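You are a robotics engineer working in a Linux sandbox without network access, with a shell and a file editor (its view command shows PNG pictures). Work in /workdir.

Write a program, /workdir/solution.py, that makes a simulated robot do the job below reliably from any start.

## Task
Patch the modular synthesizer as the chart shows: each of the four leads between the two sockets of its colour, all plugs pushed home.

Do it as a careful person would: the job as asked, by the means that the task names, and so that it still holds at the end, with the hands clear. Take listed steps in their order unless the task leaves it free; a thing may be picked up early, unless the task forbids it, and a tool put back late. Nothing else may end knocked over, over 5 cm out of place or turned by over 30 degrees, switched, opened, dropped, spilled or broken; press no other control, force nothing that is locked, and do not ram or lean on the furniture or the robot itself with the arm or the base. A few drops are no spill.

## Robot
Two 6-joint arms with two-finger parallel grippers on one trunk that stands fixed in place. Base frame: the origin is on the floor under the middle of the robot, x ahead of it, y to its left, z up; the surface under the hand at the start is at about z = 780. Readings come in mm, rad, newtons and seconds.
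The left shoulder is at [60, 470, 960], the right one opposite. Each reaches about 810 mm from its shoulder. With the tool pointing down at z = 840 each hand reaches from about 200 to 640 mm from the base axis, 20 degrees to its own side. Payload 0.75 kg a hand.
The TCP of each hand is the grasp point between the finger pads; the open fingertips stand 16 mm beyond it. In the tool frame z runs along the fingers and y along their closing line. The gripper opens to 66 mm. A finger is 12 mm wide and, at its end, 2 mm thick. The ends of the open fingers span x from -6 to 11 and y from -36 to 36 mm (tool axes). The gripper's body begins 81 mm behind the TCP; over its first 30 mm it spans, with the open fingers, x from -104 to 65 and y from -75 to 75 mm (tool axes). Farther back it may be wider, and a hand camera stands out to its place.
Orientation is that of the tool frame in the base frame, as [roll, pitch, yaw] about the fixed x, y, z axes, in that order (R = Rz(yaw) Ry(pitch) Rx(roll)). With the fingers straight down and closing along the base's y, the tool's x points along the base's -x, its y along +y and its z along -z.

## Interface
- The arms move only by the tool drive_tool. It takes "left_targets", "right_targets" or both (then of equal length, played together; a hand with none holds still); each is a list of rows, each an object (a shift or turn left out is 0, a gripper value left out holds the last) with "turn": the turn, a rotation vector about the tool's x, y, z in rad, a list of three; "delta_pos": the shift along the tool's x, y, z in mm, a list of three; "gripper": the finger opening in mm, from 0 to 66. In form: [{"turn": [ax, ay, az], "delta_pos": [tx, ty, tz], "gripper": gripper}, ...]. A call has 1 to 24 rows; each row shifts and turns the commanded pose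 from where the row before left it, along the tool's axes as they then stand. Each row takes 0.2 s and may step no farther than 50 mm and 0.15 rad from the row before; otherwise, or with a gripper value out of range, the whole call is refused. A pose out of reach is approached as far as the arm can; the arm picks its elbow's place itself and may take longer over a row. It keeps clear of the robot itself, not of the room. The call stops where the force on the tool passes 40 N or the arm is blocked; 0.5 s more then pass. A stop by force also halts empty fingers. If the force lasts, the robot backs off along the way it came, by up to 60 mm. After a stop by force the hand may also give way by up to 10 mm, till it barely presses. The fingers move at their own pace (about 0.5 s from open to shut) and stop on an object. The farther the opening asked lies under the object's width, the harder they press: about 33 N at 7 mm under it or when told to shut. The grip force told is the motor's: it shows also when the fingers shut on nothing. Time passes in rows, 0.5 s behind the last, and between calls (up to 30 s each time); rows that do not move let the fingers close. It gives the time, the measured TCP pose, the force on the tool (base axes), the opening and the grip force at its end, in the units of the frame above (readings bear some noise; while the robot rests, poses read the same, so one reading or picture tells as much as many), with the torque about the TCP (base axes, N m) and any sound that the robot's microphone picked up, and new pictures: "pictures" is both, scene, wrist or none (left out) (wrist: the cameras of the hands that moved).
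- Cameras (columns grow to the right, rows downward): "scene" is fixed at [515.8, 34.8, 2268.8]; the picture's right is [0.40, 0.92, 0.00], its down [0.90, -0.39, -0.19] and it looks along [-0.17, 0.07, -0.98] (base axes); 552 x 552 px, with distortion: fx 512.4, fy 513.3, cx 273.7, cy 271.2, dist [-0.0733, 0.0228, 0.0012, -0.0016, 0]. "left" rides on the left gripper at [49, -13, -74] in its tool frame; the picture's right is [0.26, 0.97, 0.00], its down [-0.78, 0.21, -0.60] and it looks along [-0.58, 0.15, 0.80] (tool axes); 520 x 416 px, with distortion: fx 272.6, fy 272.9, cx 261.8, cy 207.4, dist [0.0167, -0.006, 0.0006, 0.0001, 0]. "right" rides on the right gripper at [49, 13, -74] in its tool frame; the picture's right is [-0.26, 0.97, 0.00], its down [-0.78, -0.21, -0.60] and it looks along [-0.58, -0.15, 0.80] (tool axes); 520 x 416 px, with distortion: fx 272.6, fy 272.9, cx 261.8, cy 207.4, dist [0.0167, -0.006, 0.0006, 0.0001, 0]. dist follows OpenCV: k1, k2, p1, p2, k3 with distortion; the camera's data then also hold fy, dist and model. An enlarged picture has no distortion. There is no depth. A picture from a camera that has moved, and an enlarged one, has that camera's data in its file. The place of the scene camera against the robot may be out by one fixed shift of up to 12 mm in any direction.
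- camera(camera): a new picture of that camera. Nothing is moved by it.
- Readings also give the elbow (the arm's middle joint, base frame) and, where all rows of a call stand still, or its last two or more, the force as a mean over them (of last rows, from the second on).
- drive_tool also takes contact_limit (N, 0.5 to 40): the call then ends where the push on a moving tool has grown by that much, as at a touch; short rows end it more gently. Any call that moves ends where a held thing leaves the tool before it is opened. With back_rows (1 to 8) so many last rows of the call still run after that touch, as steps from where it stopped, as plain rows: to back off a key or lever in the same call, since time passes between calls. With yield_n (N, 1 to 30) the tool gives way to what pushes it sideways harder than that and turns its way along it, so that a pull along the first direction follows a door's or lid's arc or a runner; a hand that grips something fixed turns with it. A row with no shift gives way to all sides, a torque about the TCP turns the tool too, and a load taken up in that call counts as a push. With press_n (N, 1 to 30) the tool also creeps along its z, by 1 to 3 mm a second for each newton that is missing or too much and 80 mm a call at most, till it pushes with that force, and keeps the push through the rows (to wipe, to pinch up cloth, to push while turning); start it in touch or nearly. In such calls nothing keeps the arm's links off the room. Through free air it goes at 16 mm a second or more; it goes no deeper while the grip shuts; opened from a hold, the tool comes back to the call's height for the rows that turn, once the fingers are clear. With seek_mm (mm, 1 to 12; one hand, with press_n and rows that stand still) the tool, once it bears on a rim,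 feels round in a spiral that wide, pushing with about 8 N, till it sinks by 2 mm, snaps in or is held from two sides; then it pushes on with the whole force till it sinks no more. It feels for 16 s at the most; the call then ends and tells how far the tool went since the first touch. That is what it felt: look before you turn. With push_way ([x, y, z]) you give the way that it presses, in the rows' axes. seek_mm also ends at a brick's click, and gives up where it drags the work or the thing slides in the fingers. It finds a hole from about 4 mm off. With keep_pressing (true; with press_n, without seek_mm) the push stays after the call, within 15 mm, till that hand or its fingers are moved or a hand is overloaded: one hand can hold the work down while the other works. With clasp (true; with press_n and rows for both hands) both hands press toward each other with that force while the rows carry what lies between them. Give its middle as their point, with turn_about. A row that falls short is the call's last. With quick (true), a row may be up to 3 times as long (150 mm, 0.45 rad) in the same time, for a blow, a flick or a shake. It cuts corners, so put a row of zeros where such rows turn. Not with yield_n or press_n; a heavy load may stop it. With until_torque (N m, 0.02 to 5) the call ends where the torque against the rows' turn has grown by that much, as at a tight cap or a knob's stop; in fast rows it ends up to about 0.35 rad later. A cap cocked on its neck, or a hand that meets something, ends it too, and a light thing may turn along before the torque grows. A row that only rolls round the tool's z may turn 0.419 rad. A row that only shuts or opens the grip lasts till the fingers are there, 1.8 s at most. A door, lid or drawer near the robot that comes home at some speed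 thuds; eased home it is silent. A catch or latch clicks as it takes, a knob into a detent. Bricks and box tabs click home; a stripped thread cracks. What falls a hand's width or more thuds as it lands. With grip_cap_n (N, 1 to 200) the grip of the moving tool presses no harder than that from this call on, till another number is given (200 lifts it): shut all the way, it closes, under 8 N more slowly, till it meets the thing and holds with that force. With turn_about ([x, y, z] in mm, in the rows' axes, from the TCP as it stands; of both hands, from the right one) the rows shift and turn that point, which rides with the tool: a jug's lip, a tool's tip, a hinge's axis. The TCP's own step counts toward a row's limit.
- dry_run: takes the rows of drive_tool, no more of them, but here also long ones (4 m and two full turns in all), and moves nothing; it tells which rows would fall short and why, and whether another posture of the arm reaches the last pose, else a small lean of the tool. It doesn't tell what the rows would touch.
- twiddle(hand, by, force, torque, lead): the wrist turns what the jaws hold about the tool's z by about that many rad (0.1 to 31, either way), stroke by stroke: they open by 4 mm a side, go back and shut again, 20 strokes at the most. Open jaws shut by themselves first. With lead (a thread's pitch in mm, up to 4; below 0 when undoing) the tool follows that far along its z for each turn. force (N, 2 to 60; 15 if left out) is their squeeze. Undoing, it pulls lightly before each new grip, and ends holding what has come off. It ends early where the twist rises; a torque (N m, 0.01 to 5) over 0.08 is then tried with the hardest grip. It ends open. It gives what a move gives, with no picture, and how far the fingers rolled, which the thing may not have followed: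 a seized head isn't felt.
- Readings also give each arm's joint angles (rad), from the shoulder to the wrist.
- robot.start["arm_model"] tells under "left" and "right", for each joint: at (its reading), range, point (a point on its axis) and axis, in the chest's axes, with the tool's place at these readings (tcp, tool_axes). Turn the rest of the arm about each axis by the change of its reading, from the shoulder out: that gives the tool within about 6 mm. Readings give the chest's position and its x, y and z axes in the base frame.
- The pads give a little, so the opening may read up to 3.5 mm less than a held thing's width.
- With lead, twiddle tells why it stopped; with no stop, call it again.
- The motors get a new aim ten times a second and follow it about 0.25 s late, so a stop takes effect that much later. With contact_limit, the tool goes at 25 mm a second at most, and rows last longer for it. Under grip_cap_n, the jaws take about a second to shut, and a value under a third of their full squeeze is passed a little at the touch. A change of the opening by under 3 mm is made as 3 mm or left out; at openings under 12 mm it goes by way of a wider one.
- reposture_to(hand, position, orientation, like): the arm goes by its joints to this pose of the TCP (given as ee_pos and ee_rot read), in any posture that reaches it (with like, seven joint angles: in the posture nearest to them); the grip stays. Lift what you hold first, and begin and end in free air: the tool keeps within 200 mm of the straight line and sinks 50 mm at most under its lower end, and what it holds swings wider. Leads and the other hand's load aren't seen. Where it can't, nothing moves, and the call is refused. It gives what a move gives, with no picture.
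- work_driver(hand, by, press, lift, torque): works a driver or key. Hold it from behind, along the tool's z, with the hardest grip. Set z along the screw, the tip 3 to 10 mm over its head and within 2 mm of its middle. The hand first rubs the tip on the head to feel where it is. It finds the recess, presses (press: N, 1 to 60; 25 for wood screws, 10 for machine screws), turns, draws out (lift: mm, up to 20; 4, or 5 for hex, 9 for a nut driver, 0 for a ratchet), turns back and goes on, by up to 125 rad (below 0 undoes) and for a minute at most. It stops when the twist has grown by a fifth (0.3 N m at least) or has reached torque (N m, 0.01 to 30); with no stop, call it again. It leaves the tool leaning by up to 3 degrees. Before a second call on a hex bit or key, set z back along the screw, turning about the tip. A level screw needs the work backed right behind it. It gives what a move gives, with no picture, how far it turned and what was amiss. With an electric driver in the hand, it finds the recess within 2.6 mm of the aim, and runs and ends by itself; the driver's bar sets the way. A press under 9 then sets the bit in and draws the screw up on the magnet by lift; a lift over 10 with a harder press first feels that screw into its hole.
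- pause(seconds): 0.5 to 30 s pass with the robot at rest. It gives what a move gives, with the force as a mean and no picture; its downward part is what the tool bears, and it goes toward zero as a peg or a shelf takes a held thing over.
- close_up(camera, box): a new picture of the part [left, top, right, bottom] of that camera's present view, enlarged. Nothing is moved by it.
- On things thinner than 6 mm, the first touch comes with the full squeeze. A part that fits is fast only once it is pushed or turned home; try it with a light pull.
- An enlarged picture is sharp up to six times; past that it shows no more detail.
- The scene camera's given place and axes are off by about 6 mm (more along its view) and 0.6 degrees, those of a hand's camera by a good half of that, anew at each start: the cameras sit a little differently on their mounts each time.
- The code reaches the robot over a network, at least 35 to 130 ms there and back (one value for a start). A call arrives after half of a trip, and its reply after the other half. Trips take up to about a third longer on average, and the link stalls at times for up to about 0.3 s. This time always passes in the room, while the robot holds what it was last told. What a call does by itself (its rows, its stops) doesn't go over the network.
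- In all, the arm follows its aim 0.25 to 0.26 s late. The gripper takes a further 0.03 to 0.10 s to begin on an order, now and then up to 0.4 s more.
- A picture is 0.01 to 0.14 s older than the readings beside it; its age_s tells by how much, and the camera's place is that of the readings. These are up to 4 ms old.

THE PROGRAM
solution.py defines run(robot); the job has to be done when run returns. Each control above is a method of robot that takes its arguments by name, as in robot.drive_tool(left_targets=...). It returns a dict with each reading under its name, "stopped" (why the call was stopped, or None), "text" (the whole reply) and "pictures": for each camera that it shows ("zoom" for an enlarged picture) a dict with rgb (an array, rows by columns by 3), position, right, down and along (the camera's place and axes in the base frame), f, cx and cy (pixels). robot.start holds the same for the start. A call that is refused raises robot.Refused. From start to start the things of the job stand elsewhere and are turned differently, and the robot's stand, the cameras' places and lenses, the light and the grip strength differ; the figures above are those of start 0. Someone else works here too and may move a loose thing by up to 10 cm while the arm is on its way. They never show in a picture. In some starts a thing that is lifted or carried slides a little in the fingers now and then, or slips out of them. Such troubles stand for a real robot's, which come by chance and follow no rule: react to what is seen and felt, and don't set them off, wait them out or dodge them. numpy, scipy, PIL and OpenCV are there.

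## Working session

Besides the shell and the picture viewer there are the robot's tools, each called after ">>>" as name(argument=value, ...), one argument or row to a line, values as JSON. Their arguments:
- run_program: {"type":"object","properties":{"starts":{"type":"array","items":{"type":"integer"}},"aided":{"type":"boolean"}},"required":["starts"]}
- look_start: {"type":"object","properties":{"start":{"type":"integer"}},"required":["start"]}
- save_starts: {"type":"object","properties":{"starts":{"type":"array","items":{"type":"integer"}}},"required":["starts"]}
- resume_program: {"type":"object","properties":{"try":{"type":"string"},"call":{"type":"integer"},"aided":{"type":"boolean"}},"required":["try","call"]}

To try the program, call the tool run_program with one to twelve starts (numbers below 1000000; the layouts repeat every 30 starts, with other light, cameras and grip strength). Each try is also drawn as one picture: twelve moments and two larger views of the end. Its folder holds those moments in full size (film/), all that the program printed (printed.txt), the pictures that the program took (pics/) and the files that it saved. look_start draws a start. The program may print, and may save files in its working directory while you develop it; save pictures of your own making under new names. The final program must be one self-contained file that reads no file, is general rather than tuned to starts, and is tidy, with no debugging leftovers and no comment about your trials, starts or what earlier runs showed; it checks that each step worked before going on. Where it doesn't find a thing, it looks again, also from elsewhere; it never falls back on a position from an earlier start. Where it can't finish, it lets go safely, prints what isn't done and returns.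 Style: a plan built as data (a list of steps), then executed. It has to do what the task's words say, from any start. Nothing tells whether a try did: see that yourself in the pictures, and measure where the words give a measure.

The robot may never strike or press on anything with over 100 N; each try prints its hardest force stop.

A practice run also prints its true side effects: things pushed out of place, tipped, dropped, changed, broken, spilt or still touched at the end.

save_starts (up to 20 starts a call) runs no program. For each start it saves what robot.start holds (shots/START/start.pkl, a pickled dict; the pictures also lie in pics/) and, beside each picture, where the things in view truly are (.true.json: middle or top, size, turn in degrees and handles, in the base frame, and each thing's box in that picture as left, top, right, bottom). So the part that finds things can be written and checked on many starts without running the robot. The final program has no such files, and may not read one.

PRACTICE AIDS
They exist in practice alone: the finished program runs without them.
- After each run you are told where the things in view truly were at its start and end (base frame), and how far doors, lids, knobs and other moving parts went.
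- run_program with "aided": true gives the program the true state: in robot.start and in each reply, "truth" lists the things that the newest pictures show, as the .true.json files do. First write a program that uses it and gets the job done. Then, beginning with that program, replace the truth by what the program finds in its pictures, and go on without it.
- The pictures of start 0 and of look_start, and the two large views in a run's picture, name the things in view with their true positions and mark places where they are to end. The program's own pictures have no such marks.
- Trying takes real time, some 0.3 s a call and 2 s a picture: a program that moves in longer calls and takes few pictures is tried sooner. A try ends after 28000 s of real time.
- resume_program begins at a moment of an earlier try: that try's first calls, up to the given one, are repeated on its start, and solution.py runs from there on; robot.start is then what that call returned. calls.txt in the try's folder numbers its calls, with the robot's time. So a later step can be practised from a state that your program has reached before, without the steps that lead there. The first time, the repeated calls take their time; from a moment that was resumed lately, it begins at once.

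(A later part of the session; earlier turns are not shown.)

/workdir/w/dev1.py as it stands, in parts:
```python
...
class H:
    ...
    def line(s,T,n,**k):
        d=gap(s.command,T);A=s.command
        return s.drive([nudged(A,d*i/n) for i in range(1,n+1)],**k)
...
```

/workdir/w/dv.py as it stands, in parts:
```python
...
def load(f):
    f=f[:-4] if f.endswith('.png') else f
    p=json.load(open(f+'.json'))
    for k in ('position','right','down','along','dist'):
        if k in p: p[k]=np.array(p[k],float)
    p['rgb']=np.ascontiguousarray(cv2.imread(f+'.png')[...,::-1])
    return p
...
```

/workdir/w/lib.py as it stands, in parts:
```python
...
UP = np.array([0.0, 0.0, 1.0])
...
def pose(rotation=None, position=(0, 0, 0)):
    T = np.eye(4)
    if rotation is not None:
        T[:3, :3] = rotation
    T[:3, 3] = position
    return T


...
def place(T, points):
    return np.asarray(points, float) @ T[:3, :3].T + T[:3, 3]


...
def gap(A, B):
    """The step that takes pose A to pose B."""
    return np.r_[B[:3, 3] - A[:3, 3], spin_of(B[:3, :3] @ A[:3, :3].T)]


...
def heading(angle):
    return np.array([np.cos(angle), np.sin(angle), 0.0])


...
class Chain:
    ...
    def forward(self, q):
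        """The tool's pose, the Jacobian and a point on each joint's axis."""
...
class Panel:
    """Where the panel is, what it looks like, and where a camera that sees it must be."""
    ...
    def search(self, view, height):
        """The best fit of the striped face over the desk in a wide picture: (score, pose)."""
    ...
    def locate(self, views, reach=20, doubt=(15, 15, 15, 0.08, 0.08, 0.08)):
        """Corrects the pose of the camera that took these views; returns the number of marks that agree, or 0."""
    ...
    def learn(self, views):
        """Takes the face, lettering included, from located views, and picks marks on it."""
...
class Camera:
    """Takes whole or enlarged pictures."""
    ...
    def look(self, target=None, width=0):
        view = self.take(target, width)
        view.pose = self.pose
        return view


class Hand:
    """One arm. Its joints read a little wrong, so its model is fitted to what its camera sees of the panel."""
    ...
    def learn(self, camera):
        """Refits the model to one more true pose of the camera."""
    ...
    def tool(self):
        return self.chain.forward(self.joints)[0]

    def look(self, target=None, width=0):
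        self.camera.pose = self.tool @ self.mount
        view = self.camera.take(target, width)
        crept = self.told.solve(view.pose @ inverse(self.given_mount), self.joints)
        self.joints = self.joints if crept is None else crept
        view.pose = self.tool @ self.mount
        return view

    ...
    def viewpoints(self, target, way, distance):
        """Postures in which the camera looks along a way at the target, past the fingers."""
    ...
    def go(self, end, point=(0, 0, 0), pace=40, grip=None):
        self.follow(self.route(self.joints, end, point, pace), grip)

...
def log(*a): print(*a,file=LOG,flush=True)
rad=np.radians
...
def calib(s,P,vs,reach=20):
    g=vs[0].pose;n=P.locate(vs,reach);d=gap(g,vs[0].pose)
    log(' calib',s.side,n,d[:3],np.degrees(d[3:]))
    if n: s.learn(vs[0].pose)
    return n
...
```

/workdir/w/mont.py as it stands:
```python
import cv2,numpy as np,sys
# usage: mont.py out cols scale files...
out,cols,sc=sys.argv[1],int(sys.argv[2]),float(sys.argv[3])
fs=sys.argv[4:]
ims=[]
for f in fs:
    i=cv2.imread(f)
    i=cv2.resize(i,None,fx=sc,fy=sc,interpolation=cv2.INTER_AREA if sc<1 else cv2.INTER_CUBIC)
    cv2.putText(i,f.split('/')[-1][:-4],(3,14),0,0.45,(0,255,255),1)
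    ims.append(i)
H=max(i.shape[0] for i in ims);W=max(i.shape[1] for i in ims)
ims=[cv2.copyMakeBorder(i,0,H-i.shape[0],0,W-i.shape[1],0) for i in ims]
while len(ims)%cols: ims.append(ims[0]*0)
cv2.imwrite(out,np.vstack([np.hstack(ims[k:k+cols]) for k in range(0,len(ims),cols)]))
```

View /workdir/w/m0.png

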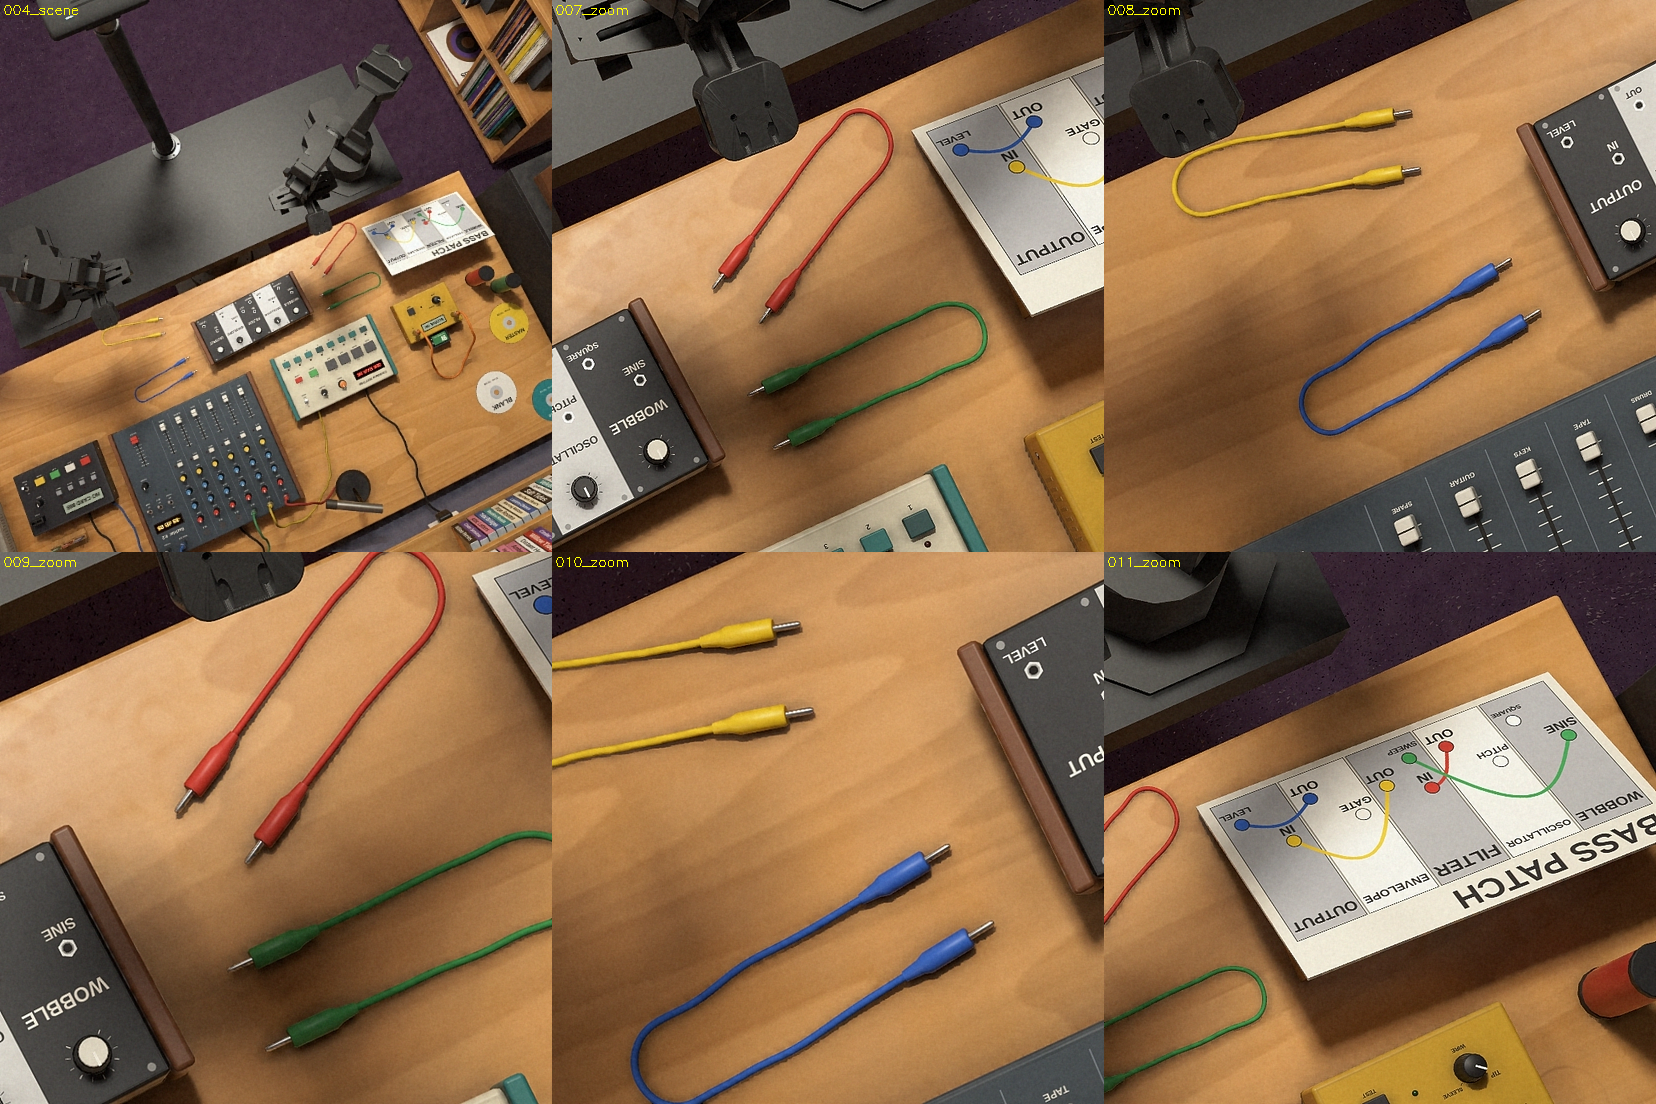

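View /workdir/w/m1.png

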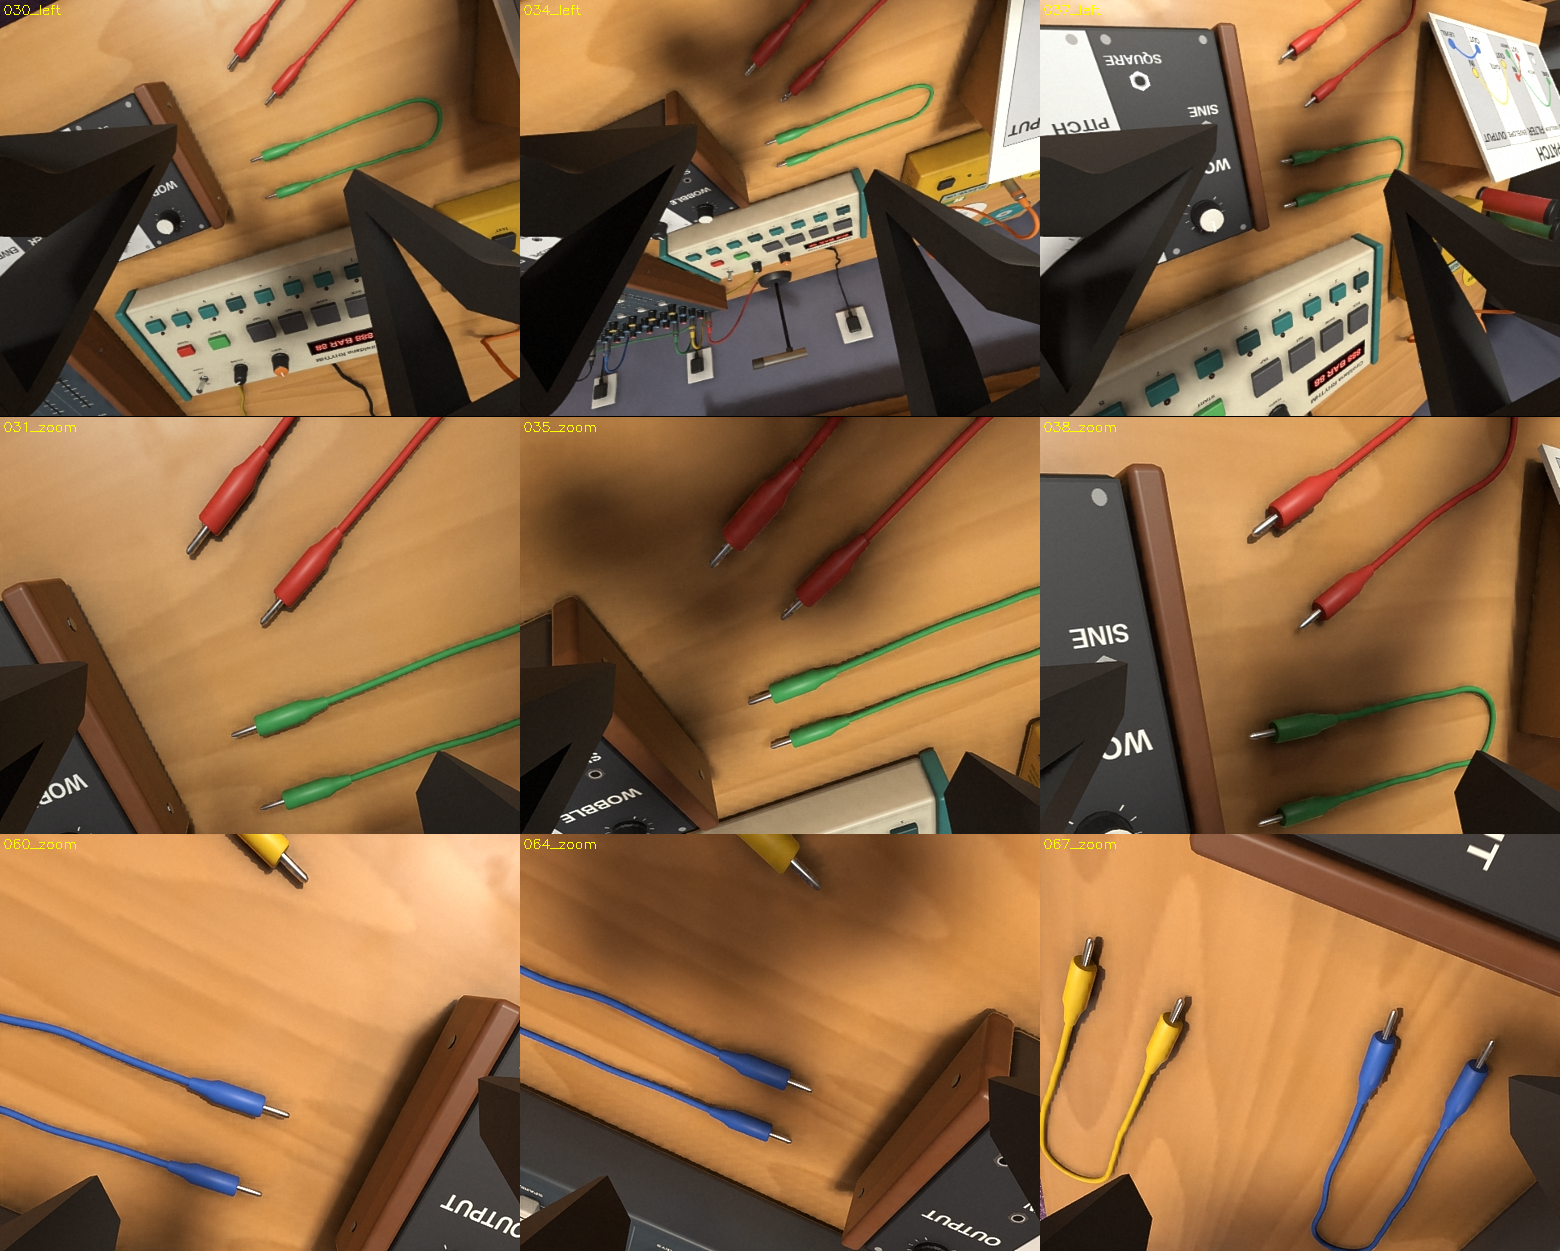

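```bash
cd /workdir; cat > solution.py <<'EOF'
import sys;sys.path.insert(0,'/workdir/w')
from lib import *
PARK=np.array([1.35,-0.3,1.76,0,1.69,0])
def slope(az,el): return heading(az)*np.cos(el)-UP*np.sin(el)
def run(robot):
    out={}
    H=[Hand(robot,'left'),Hand(robot,'right')]
    cam=Camera(robot,'scene');P=Panel()
    for h in H:
        h.go(PARK);log(' at',h.tool[:3,3],h.joints-PARK)
    r=robot.camera(camera='scene');out['truth']=r.get('truth')
    wide=cam.look()
    s,P.pose=P.search(wide,830);log('search',s,P.pose[:3,3])
    zs=[cam.look(place(P.pose,(u,0,0)),210) for u in (-75,75)]
    n=P.locate(zs,doubt=(15,15,15,.002,.002,.05));log('locate',n,gap(cam.pose,zs[0].pose))
    cam.pose=wide.pose=zs[0].pose
    P.learn(zs)
    out['wide']=wide;out['panel']=zs
    out['side']=[cam.look(place(P.pose,(u,v,-45)),420) for u,v in((-300,-20),(300,-20))]
    out['chart']=[cam.look(place(P.pose,(-560,0,0)),500)]
    for h in H:
        vs=[];tg=place(P.pose,(-90*h.sign,-10,0))
        C=[q for az,el in [(0,85)]+[(a,e) for a in (-100,-50,0,50) for e in (75,50)] for q in h.viewpoints(tg,slope(rad(az)*h.sign,rad(el)),230) if h.chain.forward(q)[0][2,3]>905]
        log('cands',len(C));done=[]
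        for k in range(4):
            q=max(C,key=lambda q:min(np.linalg.norm((q-d)[3:]*[1,1.5,.7]) for d in done)) if done else C[0]
            done.append(q);h.go(q);w=h.look();log(q,(h.joints-q)*1e3,h.sag*1e3);calib(h,P,[w],28 if k==0 else 18);vs.append(w)
        out[h.side+'cal']=vs
        log('unk',h.unknowns[:6]*1e3,h.unknowns[6:9],h.unknowns[9:12]*1e3,h.unknowns[12:15],h.unknowns[15:]*1e3)
        tg=place(P.pose,(-240*h.sign,-20,-45));vs=[]
        for az,el in((0,85),(0,50)):
            q=next(h.viewpoints(tg,slope(rad(az),rad(el)),270),None)
            if q is None: log('no viewpoint',az,el);continue
            h.go(q);log(' lag',(h.joints-q)*1e3,h.tool[:3,3]);vs+=[h.look(tg,260)]
        out[h.side+'leads']=vs
        h.go(PARK)
    h=H[0]
    try:
        r=robot.reposture_to(hand='left',position=list(h.reading[:3,3]+[3,0,0]),orientation=list(Rotation.from_matrix(h.reading[:3,:3]).as_euler('xyz')),like=[float(x) for x in np.insert(h.joints,2,0)])
        log(h.reading[:3,3],r['text'])
    except Exception as e: log('repost',e)
    out['H']=H;out['P']=P;out['cam']=cam
    pickle.dump(out,open('survey.pkl','wb'))
EOF
```

```text
(no output)
```

>>> run_program(
  starts=[2,4,7,9,14,17],
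  aided=true,
)

```text
start 2: the program ran to its end; ended at 85 s after 41 calls; force stops 0; side effects: none; picture: runs/024_start2/film.png
truly, at the start (base frame, mm): red patch lead middle [381.0, 191.0, 783.0]; red patch plug middle [362.0, 93.0, 785.0], turned -158.0 degrees; red patch plug middle [406.0, 95.0, 785.0], turned -161.0 degrees; green patch lead middle [467.0, 199.0, 783.0]; green patch plug middle [446.0, 102.0, 785.0], turned -163.0 degrees; green patch plug middle [490.0, 103.0, 785.0], turned -168.0 degrees; yellow patch lead middle [359.0, -480.0, 783.0]; yellow patch plug middle [311.0, -393.0, 785.0], turned -126.0 degrees; yellow patch plug middle [353.0, -381.0, 785.0], turned -153.0 degrees; blue patch lead middle [489.0, -459.0, 783.0]; blue patch plug middle [418.0, -390.0, 785.0], turned -70.0 degrees; blue patch plug middle [455.0, -366.0, 785.0], turned -128.0 degrees; output knob middle [486.0, -242.0, 838.0], turned to -0.0 degrees (shut -135.0, open 135.0); envelope knob middle [480.0, -183.0, 838.0], turned to -0.0 degrees (shut -135.0, open 135.0); wobble knob middle [461.0, -7.0, 838.0], turned to -0.0 degrees (shut -135.0, open 135.0); filter knob middle [473.0, -124.0, 838.0], turned to -0.0 degrees (shut -135.0, open 135.0)
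truly, at the end (base frame, mm): red patch lead middle [381.0, 191.0, 783.0]; red patch plug middle [362.0, 93.0, 785.0], turned -158.0 degrees; red patch plug middle [406.0, 95.0, 785.0], turned -161.0 degrees; green patch lead middle [467.0, 199.0, 783.0]; green patch plug middle [446.0, 102.0, 785.0], turned -163.0 degrees; green patch plug middle [490.0, 103.0, 785.0], turned -168.0 degrees; yellow patch lead middle [359.0, -480.0, 783.0]; yellow patch plug middle [311.0, -393.0, 785.0], turned -126.0 degrees; yellow patch plug middle [353.0, -381.0, 785.0], turned -153.0 degrees; blue patch lead middle [489.0, -459.0, 783.0]; blue patch plug middle [418.0, -390.0, 785.0], turned -70.0 degrees; blue patch plug middle [455.0, -366.0, 785.0], turned -128.0 degrees; modular synthesizer middle [434.0, -129.0, 806.0], turned -84.0 degrees; patch chart middle [371.0, 453.0, 835.0], turned -92.0 degrees; envelope knob middle [480.0, -183.0, 838.0], turned to -0.0 degrees (shut -135.0, open 135.0); filter knob middle [473.0, -124.0, 838.0], turned to -0.0 degrees (shut -135.0, open 135.0)
truly, parts that move: output knob turns from -135 (shut) to 135 (open) degrees: -0 at the start, -0 to -0 on the way, -0 at the end; envelope knob turns from -135 (shut) to 135 (open) degrees: -0 at the start, -0 to -0 on the way, -0 at the end; wobble knob turns from -135 (shut) to 135 (open) degrees: -0 at the start, -0 to -0 on the way, -0 at the end; filter knob turns from -135 (shut) to 135 (open) degrees: -0 at the start, -0 to -0 on the way, -0 at the end; oscillator knob turns from -135 (shut) to 135 (open) degrees: -0 at the start, -0 to -0 on the way, -0 at the end; step four button slides from 0 (shut) to 3 (open) mm: -0 at the start, -0 to -0 on the way, -0 at the end; step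 five button slides from 0 (shut) to 3 (open) mm: -0 at the start, -0 to -0 on the way, -0 at the end; step three button slides from 0 (shut) to 3 (open) mm: -0 at the start, -0 to -0 on the way, -0 at the end

start 4: the program ran to its end; ended at 81 s after 39 calls; force stops 0; side effects: none; picture: runs/024_start4/film.png
truly, at the start (base frame, mm): red patch lead middle [260.0, 381.0, 783.0]; red patch plug middle [273.0, 283.0, 785.0], turned -139.0 degrees; red patch plug middle [314.0, 299.0, 785.0], turned -142.0 degrees; green patch lead middle [425.0, 415.0, 783.0]; green patch plug middle [399.0, 319.0, 785.0], turned -166.0 degrees; green patch plug middle [443.0, 317.0, 785.0], turned -171.0 degrees; yellow patch lead middle [331.0, -294.0, 783.0]; yellow patch plug middle [305.0, -198.0, 785.0], turned -163.0 degrees; yellow patch plug middle [349.0, -197.0, 785.0], turned -150.0 degrees; blue patch lead middle [426.0, -270.0, 783.0]; blue patch plug middle [412.0, -172.0, 785.0], turned -175.0 degrees; blue patch plug middle [456.0, -175.0, 785.0], turned -166.0 degrees; output knob middle [395.0, -56.0, 838.0], turned to -0.0 degrees (shut -135.0, open 135.0); envelope knob middle [399.0, 3.0, 838.0], turned to -0.0 degrees (shut -135.0, open 135.0); filter knob middle [404.0, 62.0, 838.0], turned to -0.0 degrees (shut -135.0, open 135.0); modular synthesizer middle [364.0, 65.0, 806.0], turned -94.0 degrees
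truly, at the end (base frame, mm): red patch lead middle [260.0, 381.0, 783.0]; red patch plug middle [273.0, 283.0, 785.0], turned -139.0 degrees; red patch plug middle [314.0, 299.0, 785.0], turned -142.0 degrees; green patch lead middle [425.0, 415.0, 783.0]; green patch plug middle [399.0, 319.0, 785.0], turned -166.0 degrees; green patch plug middle [443.0, 317.0, 785.0], turned -171.0 degrees; yellow patch lead middle [331.0, -294.0, 783.0]; yellow patch plug middle [305.0, -198.0, 785.0], turned -163.0 degrees; yellow patch plug middle [349.0, -197.0, 785.0], turned -150.0 degrees; blue patch lead middle [426.0, -270.0, 783.0]; blue patch plug middle [412.0, -172.0, 785.0], turned -175.0 degrees; blue patch plug middle [456.0, -175.0, 785.0], turned -166.0 degrees; wobble knob middle [413.0, 179.0, 838.0], turned to -0.0 degrees (shut -135.0, open 135.0); oscillator knob middle [408.0, 120.0, 838.0], turned to -0.0 degrees (shut -135.0, open 135.0); modular synthesizer middle [364.0, 65.0, 806.0], turned -94.0 degrees; filter knob middle [404.0, 62.0, 838.0], turned to -0.0 degrees (shut -135.0, open 135.0)
truly, parts that move: output knob turns from -135 (shut) to 135 (open) degrees: -0 at the start, -0 to -0 on the way, -0 at the end; envelope knob turns from -135 (shut) to 135 (open) degrees: -0 at the start, -0 to -0 on the way, -0 at the end; filter knob turns from -135 (shut) to 135 (open) degrees: -0 at the start, -0 to -0 on the way, -0 at the end; wobble knob turns from -135 (shut) to 135 (open) degrees: -0 at the start, -0 to -0 on the way, -0 at the end; oscillator knob turns from -135 (shut) to 135 (open) degrees: -0 at the start, -0 to -0 on the way, -0 at the end; step three button slides from 0 (shut) to 3 (open) mm: -0 at the start, -0 to -0 on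 the way, -0 at the end; step two button slides from 0 (shut) to 3 (open) mm: -0 at the start, -0 to -0 on the way, -0 at the end; step four button slides from 0 (shut) to 3 (open) mm: -0 at the start, -0 to -0 on the way, -0 at the end

start 7: the program ran to its end; ended at 93 s after 41 calls; force stops 0; side effects: none; picture: runs/024_start7/film.png
truly, at the start (base frame, mm): red patch lead middle [256.0, 209.0, 783.0]; red patch plug middle [247.0, 111.0, 785.0], turned -152.0 degrees; red patch plug middle [290.0, 117.0, 785.0], turned -155.0 degrees; green patch lead middle [400.0, 184.0, 783.0]; green patch plug middle [365.0, 91.0, 785.0], turned -171.0 degrees; green patch plug middle [409.0, 85.0, 785.0], turned -176.0 degrees; yellow patch lead middle [316.0, -459.0, 783.0]; yellow patch plug middle [272.0, -371.0, 785.0], turned -158.0 degrees; yellow patch plug middle [315.0, -360.0, 785.0], turned -156.0 degrees; blue patch lead middle [390.0, -435.0, 783.0]; blue patch plug middle [366.0, -339.0, 785.0], turned -169.0 degrees; blue patch plug middle [410.0, -338.0, 785.0], turned -160.0 degrees; wobble knob middle [388.0, -6.0, 838.0], turned to -0.0 degrees (shut -135.0, open 135.0); oscillator knob middle [392.0, -65.0, 838.0], turned to -0.0 degrees (shut -135.0, open 135.0); filter knob middle [396.0, -123.0, 838.0], turned to -0.0 degrees (shut -135.0, open 135.0); modular synthesizer middle [356.0, -126.0, 806.0], turned -86.0 degrees
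truly, at the end (base frame, mm): red patch lead middle [256.0, 209.0, 783.0]; red patch plug middle [247.0, 111.0, 785.0], turned -152.0 degrees; red patch plug middle [290.0, 117.0, 785.0], turned -155.0 degrees; green patch lead middle [400.0, 184.0, 783.0]; green patch plug middle [365.0, 91.0, 785.0], turned -171.0 degrees; green patch plug middle [409.0, 85.0, 785.0], turned -176.0 degrees; yellow patch lead middle [316.0, -459.0, 783.0]; yellow patch plug middle [272.0, -371.0, 785.0], turned -158.0 degrees; yellow patch plug middle [315.0, -360.0, 785.0], turned -156.0 degrees; blue patch lead middle [390.0, -435.0, 783.0]; blue patch plug middle [366.0, -339.0, 785.0], turned -169.0 degrees; blue patch plug middle [410.0, -338.0, 785.0], turned -160.0 degrees; envelope knob middle [400.0, -182.0, 838.0], turned to -0.0 degrees (shut -135.0, open 135.0); modular synthesizer middle [356.0, -126.0, 806.0], turned -86.0 degrees; output knob middle [404.0, -241.0, 838.0], turned to -0.0 degrees (shut -135.0, open 135.0); filter knob middle [396.0, -123.0, 838.0], turned to -0.0 degrees (shut -135.0, open 135.0)
truly, parts that move: wobble knob turns from -135 (shut) to 135 (open) degrees: -0 at the start, -0 to -0 on the way, -0 at the end; oscillator knob turns from -135 (shut) to 135 (open) degrees: -0 at the start, -0 to -0 on the way, -0 at the end; filter knob turns from -135 (shut) to 135 (open) degrees: -0 at the start, -0 to -0 on the way, -0 at the end; output knob turns from -135 (shut) to 135 (open) degrees: -0 at the start, -0 to -0 on the way, -0 at the end; keys channel fader slides from 0 (shut) to 72 (open) mm: 0 at the start, 0 to 0 on the way, 0 at the end; tape channel fader slides from 0 (shut) to 72 (open) mm: 0 at the start, 0 to 0 on the way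, 0 at the end; envelope knob turns from -135 (shut) to 135 (open) degrees: -0 at the start, -0 to -0 on the way, -0 at the end; step three button slides from 0 (shut) to 3 (open) mm: -0 at the start, -0 to -0 on the way, -0 at the end

start 9: the program ran to its end; ended at 84 s after 40 calls; force stops 0; side effects: none; picture: runs/024_start9/film.png
truly, at the start (base frame, mm): red patch lead middle [358.0, 276.0, 784.0]; red patch plug middle [304.0, 191.0, 785.0], turned 156.0 degrees; red patch plug middle [346.0, 179.0, 785.0], turned 162.0 degrees; green patch lead middle [419.0, 281.0, 784.0]; green patch plug middle [404.0, 188.0, 785.0], turned 10.0 degrees; green patch plug middle [448.0, 183.0, 785.0], turned 8.0 degrees; yellow patch lead middle [333.0, -371.0, 783.0]; yellow patch plug middle [298.0, -278.0, 785.0], turned -164.0 degrees; yellow patch plug middle [342.0, -272.0, 785.0], turned -161.0 degrees; blue patch lead middle [419.0, -371.0, 783.0]; blue patch plug middle [387.0, -278.0, 785.0], turned -164.0 degrees; blue patch plug middle [431.0, -273.0, 785.0], turned -155.0 degrees; wobble knob middle [371.0, 86.0, 838.0], turned to -0.0 degrees (shut -135.0, open 135.0); oscillator knob middle [371.0, 27.0, 838.0], turned to -0.0 degrees (shut -135.0, open 135.0); filter knob middle [372.0, -32.0, 838.0], turned to -0.0 degrees (shut -135.0, open 135.0); modular synthesizer middle [332.0, -32.0, 806.0], turned -90.0 degrees
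truly, at the end (base frame, mm): red patch lead middle [358.0, 276.0, 784.0]; red patch plug middle [304.0, 191.0, 785.0], turned 156.0 degrees; red patch plug middle [346.0, 179.0, 785.0], turned 162.0 degrees; green patch lead middle [419.0, 281.0, 784.0]; green patch plug middle [404.0, 188.0, 785.0], turned 10.0 degrees; green patch plug middle [448.0, 183.0, 785.0], turned 8.0 degrees; yellow patch lead middle [333.0, -371.0, 783.0]; yellow patch plug middle [298.0, -278.0, 785.0], turned -164.0 degrees; yellow patch plug middle [342.0, -272.0, 785.0], turned -161.0 degrees; blue patch lead middle [419.0, -371.0, 783.0]; blue patch plug middle [387.0, -278.0, 785.0], turned -164.0 degrees; blue patch plug middle [431.0, -273.0, 785.0], turned -155.0 degrees; output knob middle [372.0, -150.0, 838.0], turned to -0.0 degrees (shut -135.0, open 135.0); envelope knob middle [372.0, -91.0, 838.0], turned to -0.0 degrees (shut -135.0, open 135.0); wobble knob middle [371.0, 86.0, 838.0], turned to -0.0 degrees (shut -135.0, open 135.0); modular synthesizer middle [332.0, -32.0, 806.0], turned -90.0 degrees
truly, parts that move: wobble knob turns from -135 (shut) to 135 (open) degrees: -0 at the start, -0 to -0 on the way, -0 at the end; oscillator knob turns from -135 (shut) to 135 (open) degrees: -0 at the start, -0 to -0 on the way, -0 at the end; filter knob turns from -135 (shut) to 135 (open) degrees: -0 at the start, -0 to -0 on the way, -0 at the end; output knob turns from -135 (shut) to 135 (open) degrees: -0 at the start, -0 to -0 on the way, -0 at the end; envelope knob turns from -135 (shut) to 135 (open) degrees: -0 at the start, -0 to -0 on the way, -0 at the end; step three button slides from 0 (shut) to 3 (open) mm: -0 at the start, -0 to -0 on the way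, -0 at the end; step two button slides from 0 (shut) to 3 (open) mm: -0 at the start, -0 to -0 on the way, -0 at the end; keys channel fader slides from 0 (shut) to 72 (open) mm: 0 at the start, 0 to 0 on the way, 0 at the end

start 14: the program ran to its end; ended at 80 s after 39 calls; force stops 0; side effects: none; picture: runs/024_start14/film.png
truly, at the start (base frame, mm): red patch lead middle [269.0, 358.0, 783.0]; red patch plug middle [258.0, 260.0, 785.0], turned -153.0 degrees; red patch plug middle [302.0, 265.0, 785.0], turned -156.0 degrees; green patch lead middle [458.0, 319.0, 783.0]; green patch plug middle [397.0, 240.0, 785.0], turned 160.0 degrees; green patch plug middle [437.0, 222.0, 785.0], turned 169.0 degrees; yellow patch lead middle [245.0, -225.0, 783.0]; yellow patch plug middle [235.0, -127.0, 785.0], turned -179.0 degrees; yellow patch plug middle [279.0, -132.0, 785.0], turned -176.0 degrees; blue patch lead middle [377.0, -307.0, 783.0]; blue patch plug middle [378.0, -208.0, 785.0], turned 177.0 degrees; blue patch plug middle [421.0, -218.0, 785.0], turned -174.0 degrees; output knob middle [419.0, -111.0, 838.0], turned to -0.0 degrees (shut -135.0, open 135.0); envelope knob middle [421.0, -52.0, 838.0], turned to -0.0 degrees (shut -135.0, open 135.0); wobble knob middle [428.0, 125.0, 838.0], turned to -0.0 degrees (shut -135.0, open 135.0); filter knob middle [424.0, 7.0, 838.0], turned to -0.0 degrees (shut -135.0, open 135.0)
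truly, at the end (base frame, mm): red patch lead middle [269.0, 358.0, 783.0]; red patch plug middle [258.0, 260.0, 785.0], turned -153.0 degrees; red patch plug middle [302.0, 265.0, 785.0], turned -156.0 degrees; green patch lead middle [458.0, 319.0, 783.0]; green patch plug middle [397.0, 240.0, 785.0], turned 160.0 degrees; green patch plug middle [437.0, 222.0, 785.0], turned 169.0 degrees; yellow patch lead middle [245.0, -225.0, 783.0]; yellow patch plug middle [235.0, -127.0, 785.0], turned -179.0 degrees; yellow patch plug middle [279.0, -132.0, 785.0], turned -176.0 degrees; blue patch lead middle [377.0, -307.0, 783.0]; blue patch plug middle [378.0, -208.0, 785.0], turned 177.0 degrees; blue patch plug middle [421.0, -218.0, 785.0], turned -174.0 degrees; output knob middle [419.0, -111.0, 838.0], turned to -0.0 degrees (shut -135.0, open 135.0); wobble knob middle [428.0, 125.0, 838.0], turned to -0.0 degrees (shut -135.0, open 135.0); envelope knob middle [421.0, -52.0, 838.0], turned to -0.0 degrees (shut -135.0, open 135.0); oscillator knob middle [426.0, 66.0, 838.0], turned to -0.0 degrees (shut -135.0, open 135.0)
truly, parts that move: output knob turns from -135 (shut) to 135 (open) degrees: -0 at the start, -0 to -0 on the way, -0 at the end; envelope knob turns from -135 (shut) to 135 (open) degrees: -0 at the start, -0 to -0 on the way, -0 at the end; wobble knob turns from -135 (shut) to 135 (open) degrees: -0 at the start, -0 to -0 on the way, -0 at the end; filter knob turns from -135 (shut) to 135 (open) degrees: -0 at the start, -0 to -0 on the way, -0 at the end; oscillator knob turns from -135 (shut) to 135 (open) degrees: -0 at the start, -0 to -0 on the way, -0 at the end; step four button slides from 0 (shut) to 3 (open) mm: -0 at the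 start, -0 to -0 on the way, -0 at the end; step three button slides from 0 (shut) to 3 (open) mm: -0 at the start, -0 to -0 on the way, -0 at the end; step two button slides from 0 (shut) to 3 (open) mm: -0 at the start, -0 to -0 on the way, -0 at the end

start 17: the program ran to its end; ended at 92 s after 42 calls; force stops 0; side effects: none; picture: runs/024_start17/film.png
truly, at the start (base frame, mm): red patch lead middle [459.0, 311.0, 783.0]; red patch plug middle [420.0, 221.0, 785.0], turned -168.0 degrees; red patch plug middle [464.0, 212.0, 785.0], turned 175.0 degrees; green patch lead middle [524.0, 325.0, 783.0]; green patch plug middle [513.0, 226.0, 785.0], turned -64.0 degrees; green patch plug middle [556.0, 231.0, 785.0], turned -155.0 degrees; yellow patch lead middle [486.0, -342.0, 783.0]; yellow patch plug middle [434.0, -258.0, 785.0], turned -153.0 degrees; yellow patch plug middle [476.0, -244.0, 785.0], turned -151.0 degrees; blue patch lead middle [638.0, -338.0, 783.0]; blue patch plug middle [566.0, -271.0, 785.0], turned -136.0 degrees; blue patch plug middle [602.0, -246.0, 785.0], turned -127.0 degrees; wobble knob middle [550.0, 97.0, 838.0], turned to -0.0 degrees (shut -135.0, open 135.0); output knob middle [561.0, -139.0, 838.0], turned to -0.0 degrees (shut -135.0, open 135.0); oscillator knob middle [553.0, 38.0, 838.0], turned to -0.0 degrees (shut -135.0, open 135.0); envelope knob middle [558.0, -80.0, 838.0], turned to -0.0 degrees (shut -135.0, open 135.0)
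truly, at the end (base frame, mm): red patch lead middle [459.0, 311.0, 783.0]; red patch plug middle [420.0, 221.0, 785.0], turned -168.0 degrees; red patch plug middle [464.0, 212.0, 785.0], turned 175.0 degrees; green patch lead middle [524.0, 325.0, 783.0]; green patch plug middle [513.0, 226.0, 785.0], turned -64.0 degrees; green patch plug middle [556.0, 231.0, 785.0], turned -155.0 degrees; yellow patch lead middle [486.0, -342.0, 783.0]; yellow patch plug middle [434.0, -258.0, 785.0], turned -153.0 degrees; yellow patch plug middle [476.0, -244.0, 785.0], turned -151.0 degrees; blue patch lead middle [638.0, -338.0, 783.0]; blue patch plug middle [566.0, -271.0, 785.0], turned -136.0 degrees; blue patch plug middle [602.0, -246.0, 785.0], turned -127.0 degrees
truly, parts that move: wobble knob turns from -135 (shut) to 135 (open) degrees: -0 at the start, -0 to -0 on the way, -0 at the end; output knob turns from -135 (shut) to 135 (open) degrees: -0 at the start, -0 to -0 on the way, -0 at the end; oscillator knob turns from -135 (shut) to 135 (open) degrees: -0 at the start, -0 to -0 on the way, -0 at the end; envelope knob turns from -135 (shut) to 135 (open) degrees: -0 at the start, -0 to -0 on the way, -0 at the end; filter knob turns from -135 (shut) to 135 (open) degrees: -0 at the start, -0 to -0 on the way, -0 at the end; step four button slides from 0 (shut) to 3 (open) mm: -0 at the start, -0 to -0 on the way, -0 at the end; step three button slides from 0 (shut) to 3 (open) mm: -0 at the start, -0 to -0 on the way, -0 at the end; step one button slides from 0 (shut) to 3 (open) mm: -0 at the start, -0 to -0 on the way, -0 at the end
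```

```bash
cd /workdir; for s in 2 4 7 9 14 17; do echo == $s; grep -E "search|locate|calib|cands|no view" runs/024_start$s/log.txt | cut -c1-70 | awk '{printf "%s | ", $0} END{print ""}'; done; tail -22 runs/024_start2/log.txt | cut -c1-250; python w/mont.py w/m0.png 4 0.75 $(for s in 2 4 7 9 14 17; do ls runs/024_start$s/pics/00[78]_zoom.png; done)
```

```text
== 2
search 0.9401554465293884 [ 432.02 -134.02  830.  ] | locate 38 [-2.08 -1.39 -3.9   0.   -0.   -0.01] | cands 13 |  calib left 77 [ 5.05 -0.23 -1.63] [ 2.69 -0.51 -4.49] |  calib left 40 [ 4.13 -0.67  0.27] [ 1.04 -0.4   0.2 ] |  calib left 79 [ 1.35  1.08 -0.65] [-0.13  0.46 -0.25] |  calib left 70 [-0.57 -0.21 -0.96] [-0.09  0.01 -0.22] | cands 45 |  calib right 55 [-0.12 -9.22  1.04] [0.16 1.28 3.12] |  calib right 36 [ 0.71  1.27 -1.33] [-0.37 -0.2  -0.15] |  calib right 78 [-0.85 -1.78 -0.66] [0.01 0.27 0.13] |  calib right 42 [-0.04 -0.34  0.07] [-0.01 -0.02  0.1 ] | 
== 4
search 0.8966474533081055 [366.84  55.88 830.  ] | locate 43 [ -1.78  -5.32 -11.42   0.     0.     0.02] | cands 44 |  calib left 54 [ 4.25 -2.5   6.79] [1.89 1.42 2.93] |  calib left 30 [-8.11 -7.43 -4.76] [ 0.91 -0.2   0.17] |  calib left 36 [1.36 1.34 1.27] [ 0.04 -0.05  0.1 ] |  calib left 69 [-1.03 -0.19 -0.59] [ 0.07 -0.28  0.17] | cands 33 |  calib right 60 [ 8.61 -6.96 -7.71] [-1.05  0.98 -2.69] |  calib right 45 [ 2.37 -1.32 -1.44] [ 0.91  1.84 -0.05] |  calib right 26 [ 2.8   2.58 -2.92] [-0.86 -0.87 -0.45] |  calib right 33 [2.14 0.08 1.7 ] [ 0.09  0.26 -0.03] | 
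== 7
search 0.8550027012825012 [ 364.19 -120.04  830.  ] | locate 40 [ 3.65  4.57 -6.27 -0.    0.01  0.02] | cands 21 |  calib left 37 [-0.89  2.61 -3.06] [-1.13 -1.81  2.5 ] |  calib left 62 [-6.54 -6.21  2.41] [-0.84 -0.42  0.53] |  calib left 39 [ 0.52 -3.33  0.98] [ 0.07 -0.01  0.07] |  calib left 54 [-0.44 -2.23 -0.65] [0.2  0.32 0.13] | cands 45 |  calib right 45 [19.85  5.39  3.17] [-1.41  2.02  0.88] |  calib right 25 [-1.78 -8.7  -1.48] [0.65 0.31 0.02] |  calib right 41 [ 2.31 -3.27  0.76] [ 0.05 -0.13 -0.17] |  calib right 31 [0.47 0.39 0.7 ] [ 0.12  0.04 -0.05] | 
== 9
search 0.9180030226707458 [343.  -40.5 830. ] | locate 43 [  6.49  -3.32 -10.07   0.     0.01  -0.  ] | cands 35 |  calib left 55 [  5.72 -16.79  -3.73] [ 0.97 -1.36  7.87] |  calib left 44 [ 7.31 -0.28 -0.71] [-0.75  0.29  0.53] |  calib left 34 [ 1.22 -0.14  0.05] [-0.    0.06  0.08] |  calib left 32 [-0.54 -0.03 -2.02] [ 0.23 -0.17  0.18] | cands 42 |  calib right 39 [ 8.81 -4.59  1.04] [-1.6   0.58  0.37] |  calib right 24 [7.04 1.88 0.94] [-0.05 -1.28  0.11] |  calib right 36 [ 3.23 -2.53  3.61] [-0.07  0.21 -0.14] |  calib right 58 [-0.73 -0.57 -0.89] [ 0.08 -0.02 -0.09] | 
== 14
search 0.9142266511917114 [380.09  22.14 830.  ] | locate 43 [-0.82  3.91  4.71 -0.   -0.   -0.  ] | cands 40 |  calib left 53 [-2.19 20.42  2.32] [-2.72  2.52 -1.9 ] |  calib left 27 [ 0.12 -0.67 -0.56] [-0.68  0.42  0.3 ] |  calib left 38 [1.62 1.62 1.81] [0.13 0.04 0.49] |  calib left 37 [-0.65 -0.49  0.21] [-0.09 -0.15  0.13] | cands 35 |  calib right 61 [-9.5  13.8  -2.02] [-0.38 -2.19  3.27] |  calib right 66 [3.04 1.18 0.55] [ 0.03 -0.03  0.18] |  calib right 53 [-1.4   3.53 -2.39] [-0.96 -0.33 -0.59] |  calib right 55 [-0.24 -0.12 -0.39] [-0.04  0.01  0.04] | 
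== 17
search 0.9207878708839417 [530.67 -29.27 830.  ] | locate 40 [-1.47 -8.29 -5.23  0.01  0.    0.01] | cands 14 |  calib left 47 [16.49  2.21  0.86] [-1.76  0.06 -1.34] |  calib left 34 [  1.2  -10.08  -0.46] [ 0.93 -0.06  0.54] |  calib left 64 [ 3.15  0.44 -0.66] [ 0.05  0.38 -0.24] |  calib left 73 [ 0.17 -0.25 -0.43] [ 0.11 -0.09 -0.08] | cands 20 |  calib right 34 [14.   -7.13 -2.39] [ 2.55 -1.98  1.32] |  calib right 59 [-2.71  0.08 -1.04] [-0.48 -0.06 -0.15] |  calib right 34 [-0.64 -1.59 -0.98] [ 0.26 -0.13  0.25] |  calib right 82 [-1.59 -0.59 -1.64] [-0.08 -0.04  0.15] | 
unk [ -1.35  -0.94   1.17   1.18  23.17 -57.07] [ 2.05 -4.46 -1.58] [ 0.71  0.11 -0.75] [ 0.3  -0.33 -1.17] [-2.33  1.99  1.17]
 lag [ 1.16  3.88 -2.33  8.8  -3.64 -2.67] [ 450.92 -373.27  969.46]
 lag [ 2.34 -8.41 -1.6  -2.18 -0.35 -0.13] [ 341.93 -374.69  947.44]
[ 117.7  213.  1100.3] clock: 85.1
left_ee_pos: [119.4, 212.6, 1099.7]
left_ee_rot: [3.133, 0.007, 1.792]
left_force: [0.0, 0.7, 0.9]
left_torque: [0.06, 0.04, -0.04]
left_opening: 65.9
left_gripper_force: 0.1
left_joint angles: [1.351, -0.311, 0.0, 1.763, -0.009, 1.682, 0.0]
left_elbow: [52.1, 504.0, 1264.0]
right_ee_pos: [118.4, -212.3, 1094.9]
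right_ee_rot: [-3.121, -0.009, -1.803]
right_force: [-1.3, -2.3, -2.3]
right_torque: [0.03, -0.05, -0.01]
right_opening: 65.9
right_gripper_force: 0.0
right_joint angles: [1.363, -0.302, 0.0, 1.772, -0.021, 1.682, 0.021]
right_elbow: [52.7, -502.0, 1264.0]
chest position: [-0.1, -0.1, 960.1]
chest axes: [[1.0, 0.0, 0.0], [0.0, 1.0, 0.0], [0.0, 0.0, 1.0]]
```

View /workdir/w/m0.png

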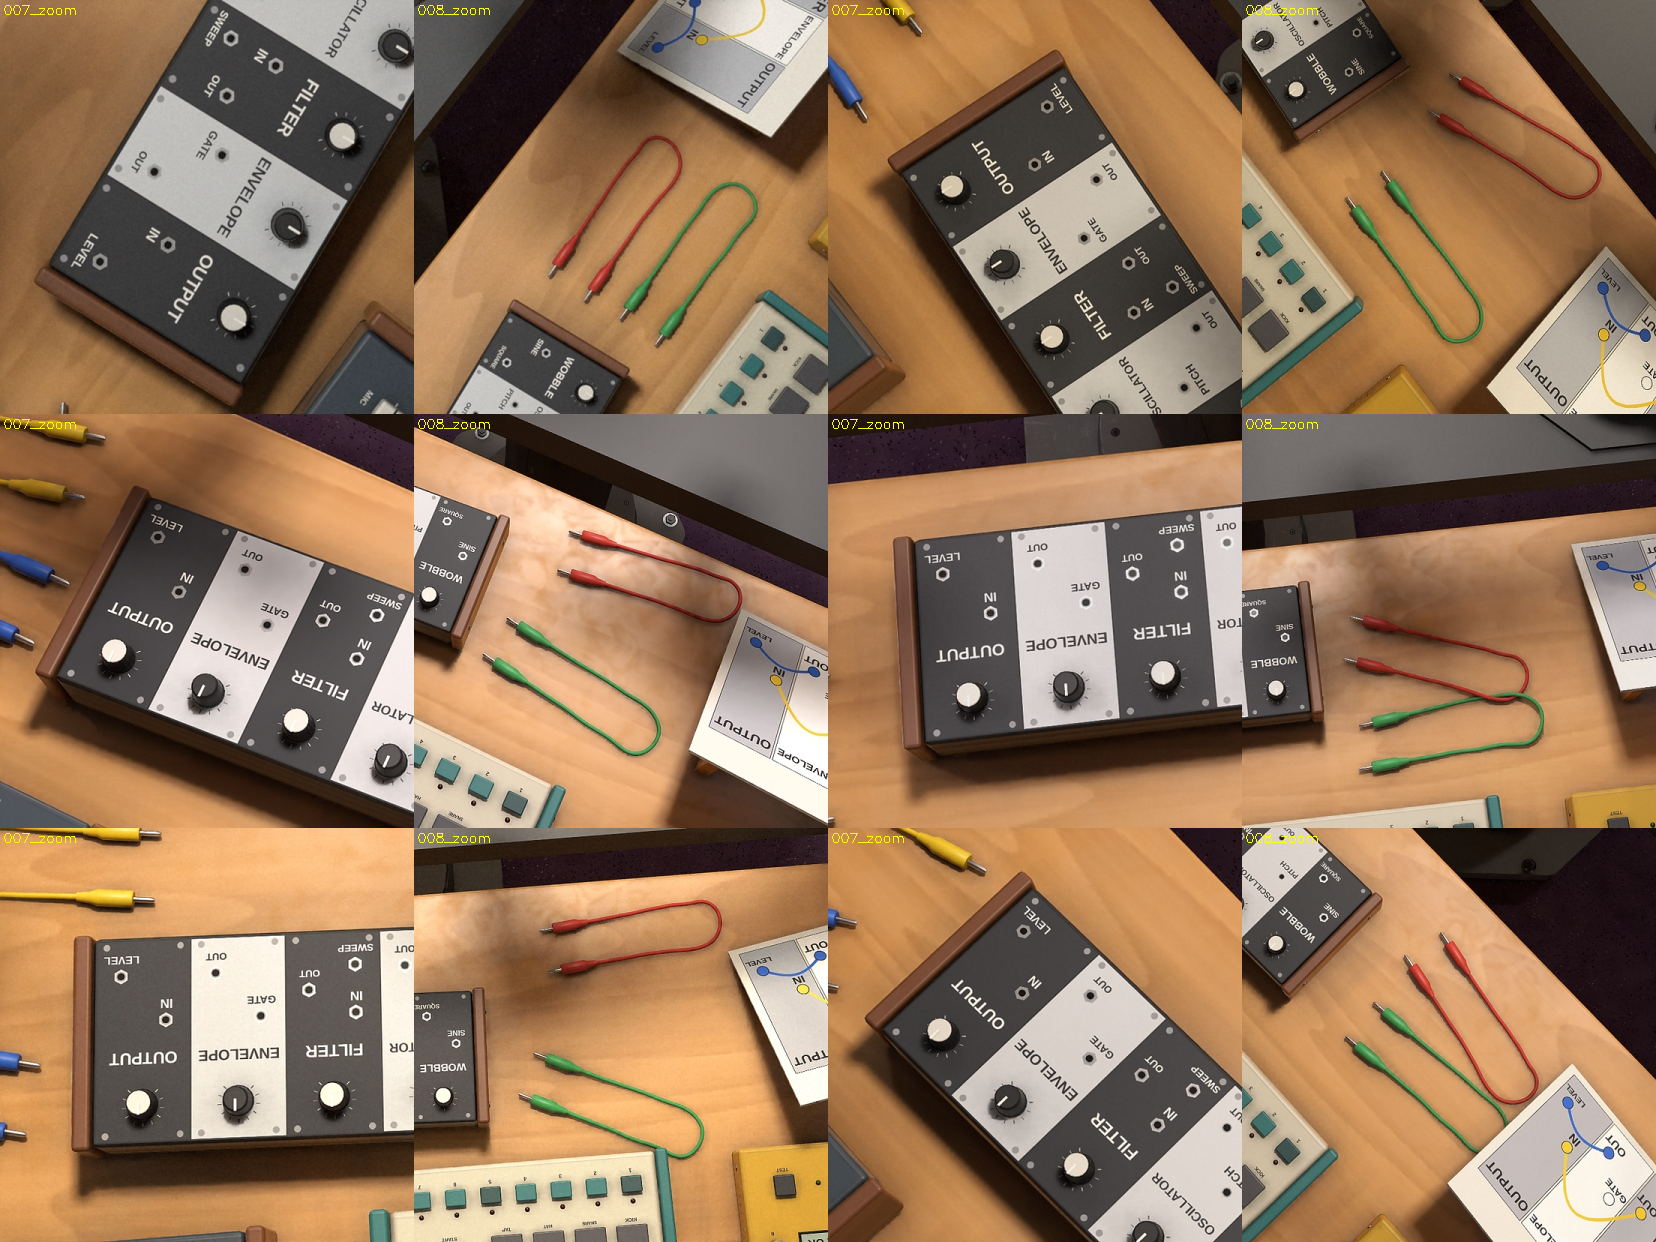

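```bash
cd /tmp; cat > /workdir/w/col.py <<'EOF'
import sys;sys.path.insert(0,'/workdir/w')
from lib import *
import glob
im=np.full((700,1400,3),255,np.uint8)
for f in sorted(glob.glob('/workdir/runs/02[34]_*/survey.pkl')):
    S=pickle.load(open(f,'rb'))
    for k,vs in enumerate((S['side'],S['leftleads']+S['rightleads'])):
      for v in vs:
        rgb=cv2.GaussianBlur(v.rgb.astype(np.float32),(0,0),0.8);L=np.log(rgb+12)
        a=(L[...,0]-L[...,1]).ravel()[::3];b=(L[...,1]-L[...,2]).ravel()[::3]
        x=np.clip(350+a*180,0,699).astype(int)+700*k;y=np.clip(400-b*180,0,699).astype(int)
        im[y,x]=v.rgb.reshape(-1,3)[::3,::-1]
for k in (0,1):
  for t in np.arange(-1.5,2.1,.5):
    x=int(350+t*180)+700*k;y=int(400-t*180)
    cv2.line(im,(x,0),(x,699),(128,128,128));cv2.line(im,(700*k,y),(700*k+699,y),(128,128,128))
    cv2.putText(im,'%.1f'%t,(x+2,690),0,.4,(0,0,0));cv2.putText(im,'%.1f'%t,(700*k+2,y-2),0,.4,(0,0,0))
cv2.imwrite('/workdir/w/a.png',im)
EOF
python /workdir/w/col.py
```

```text
(no output)
```

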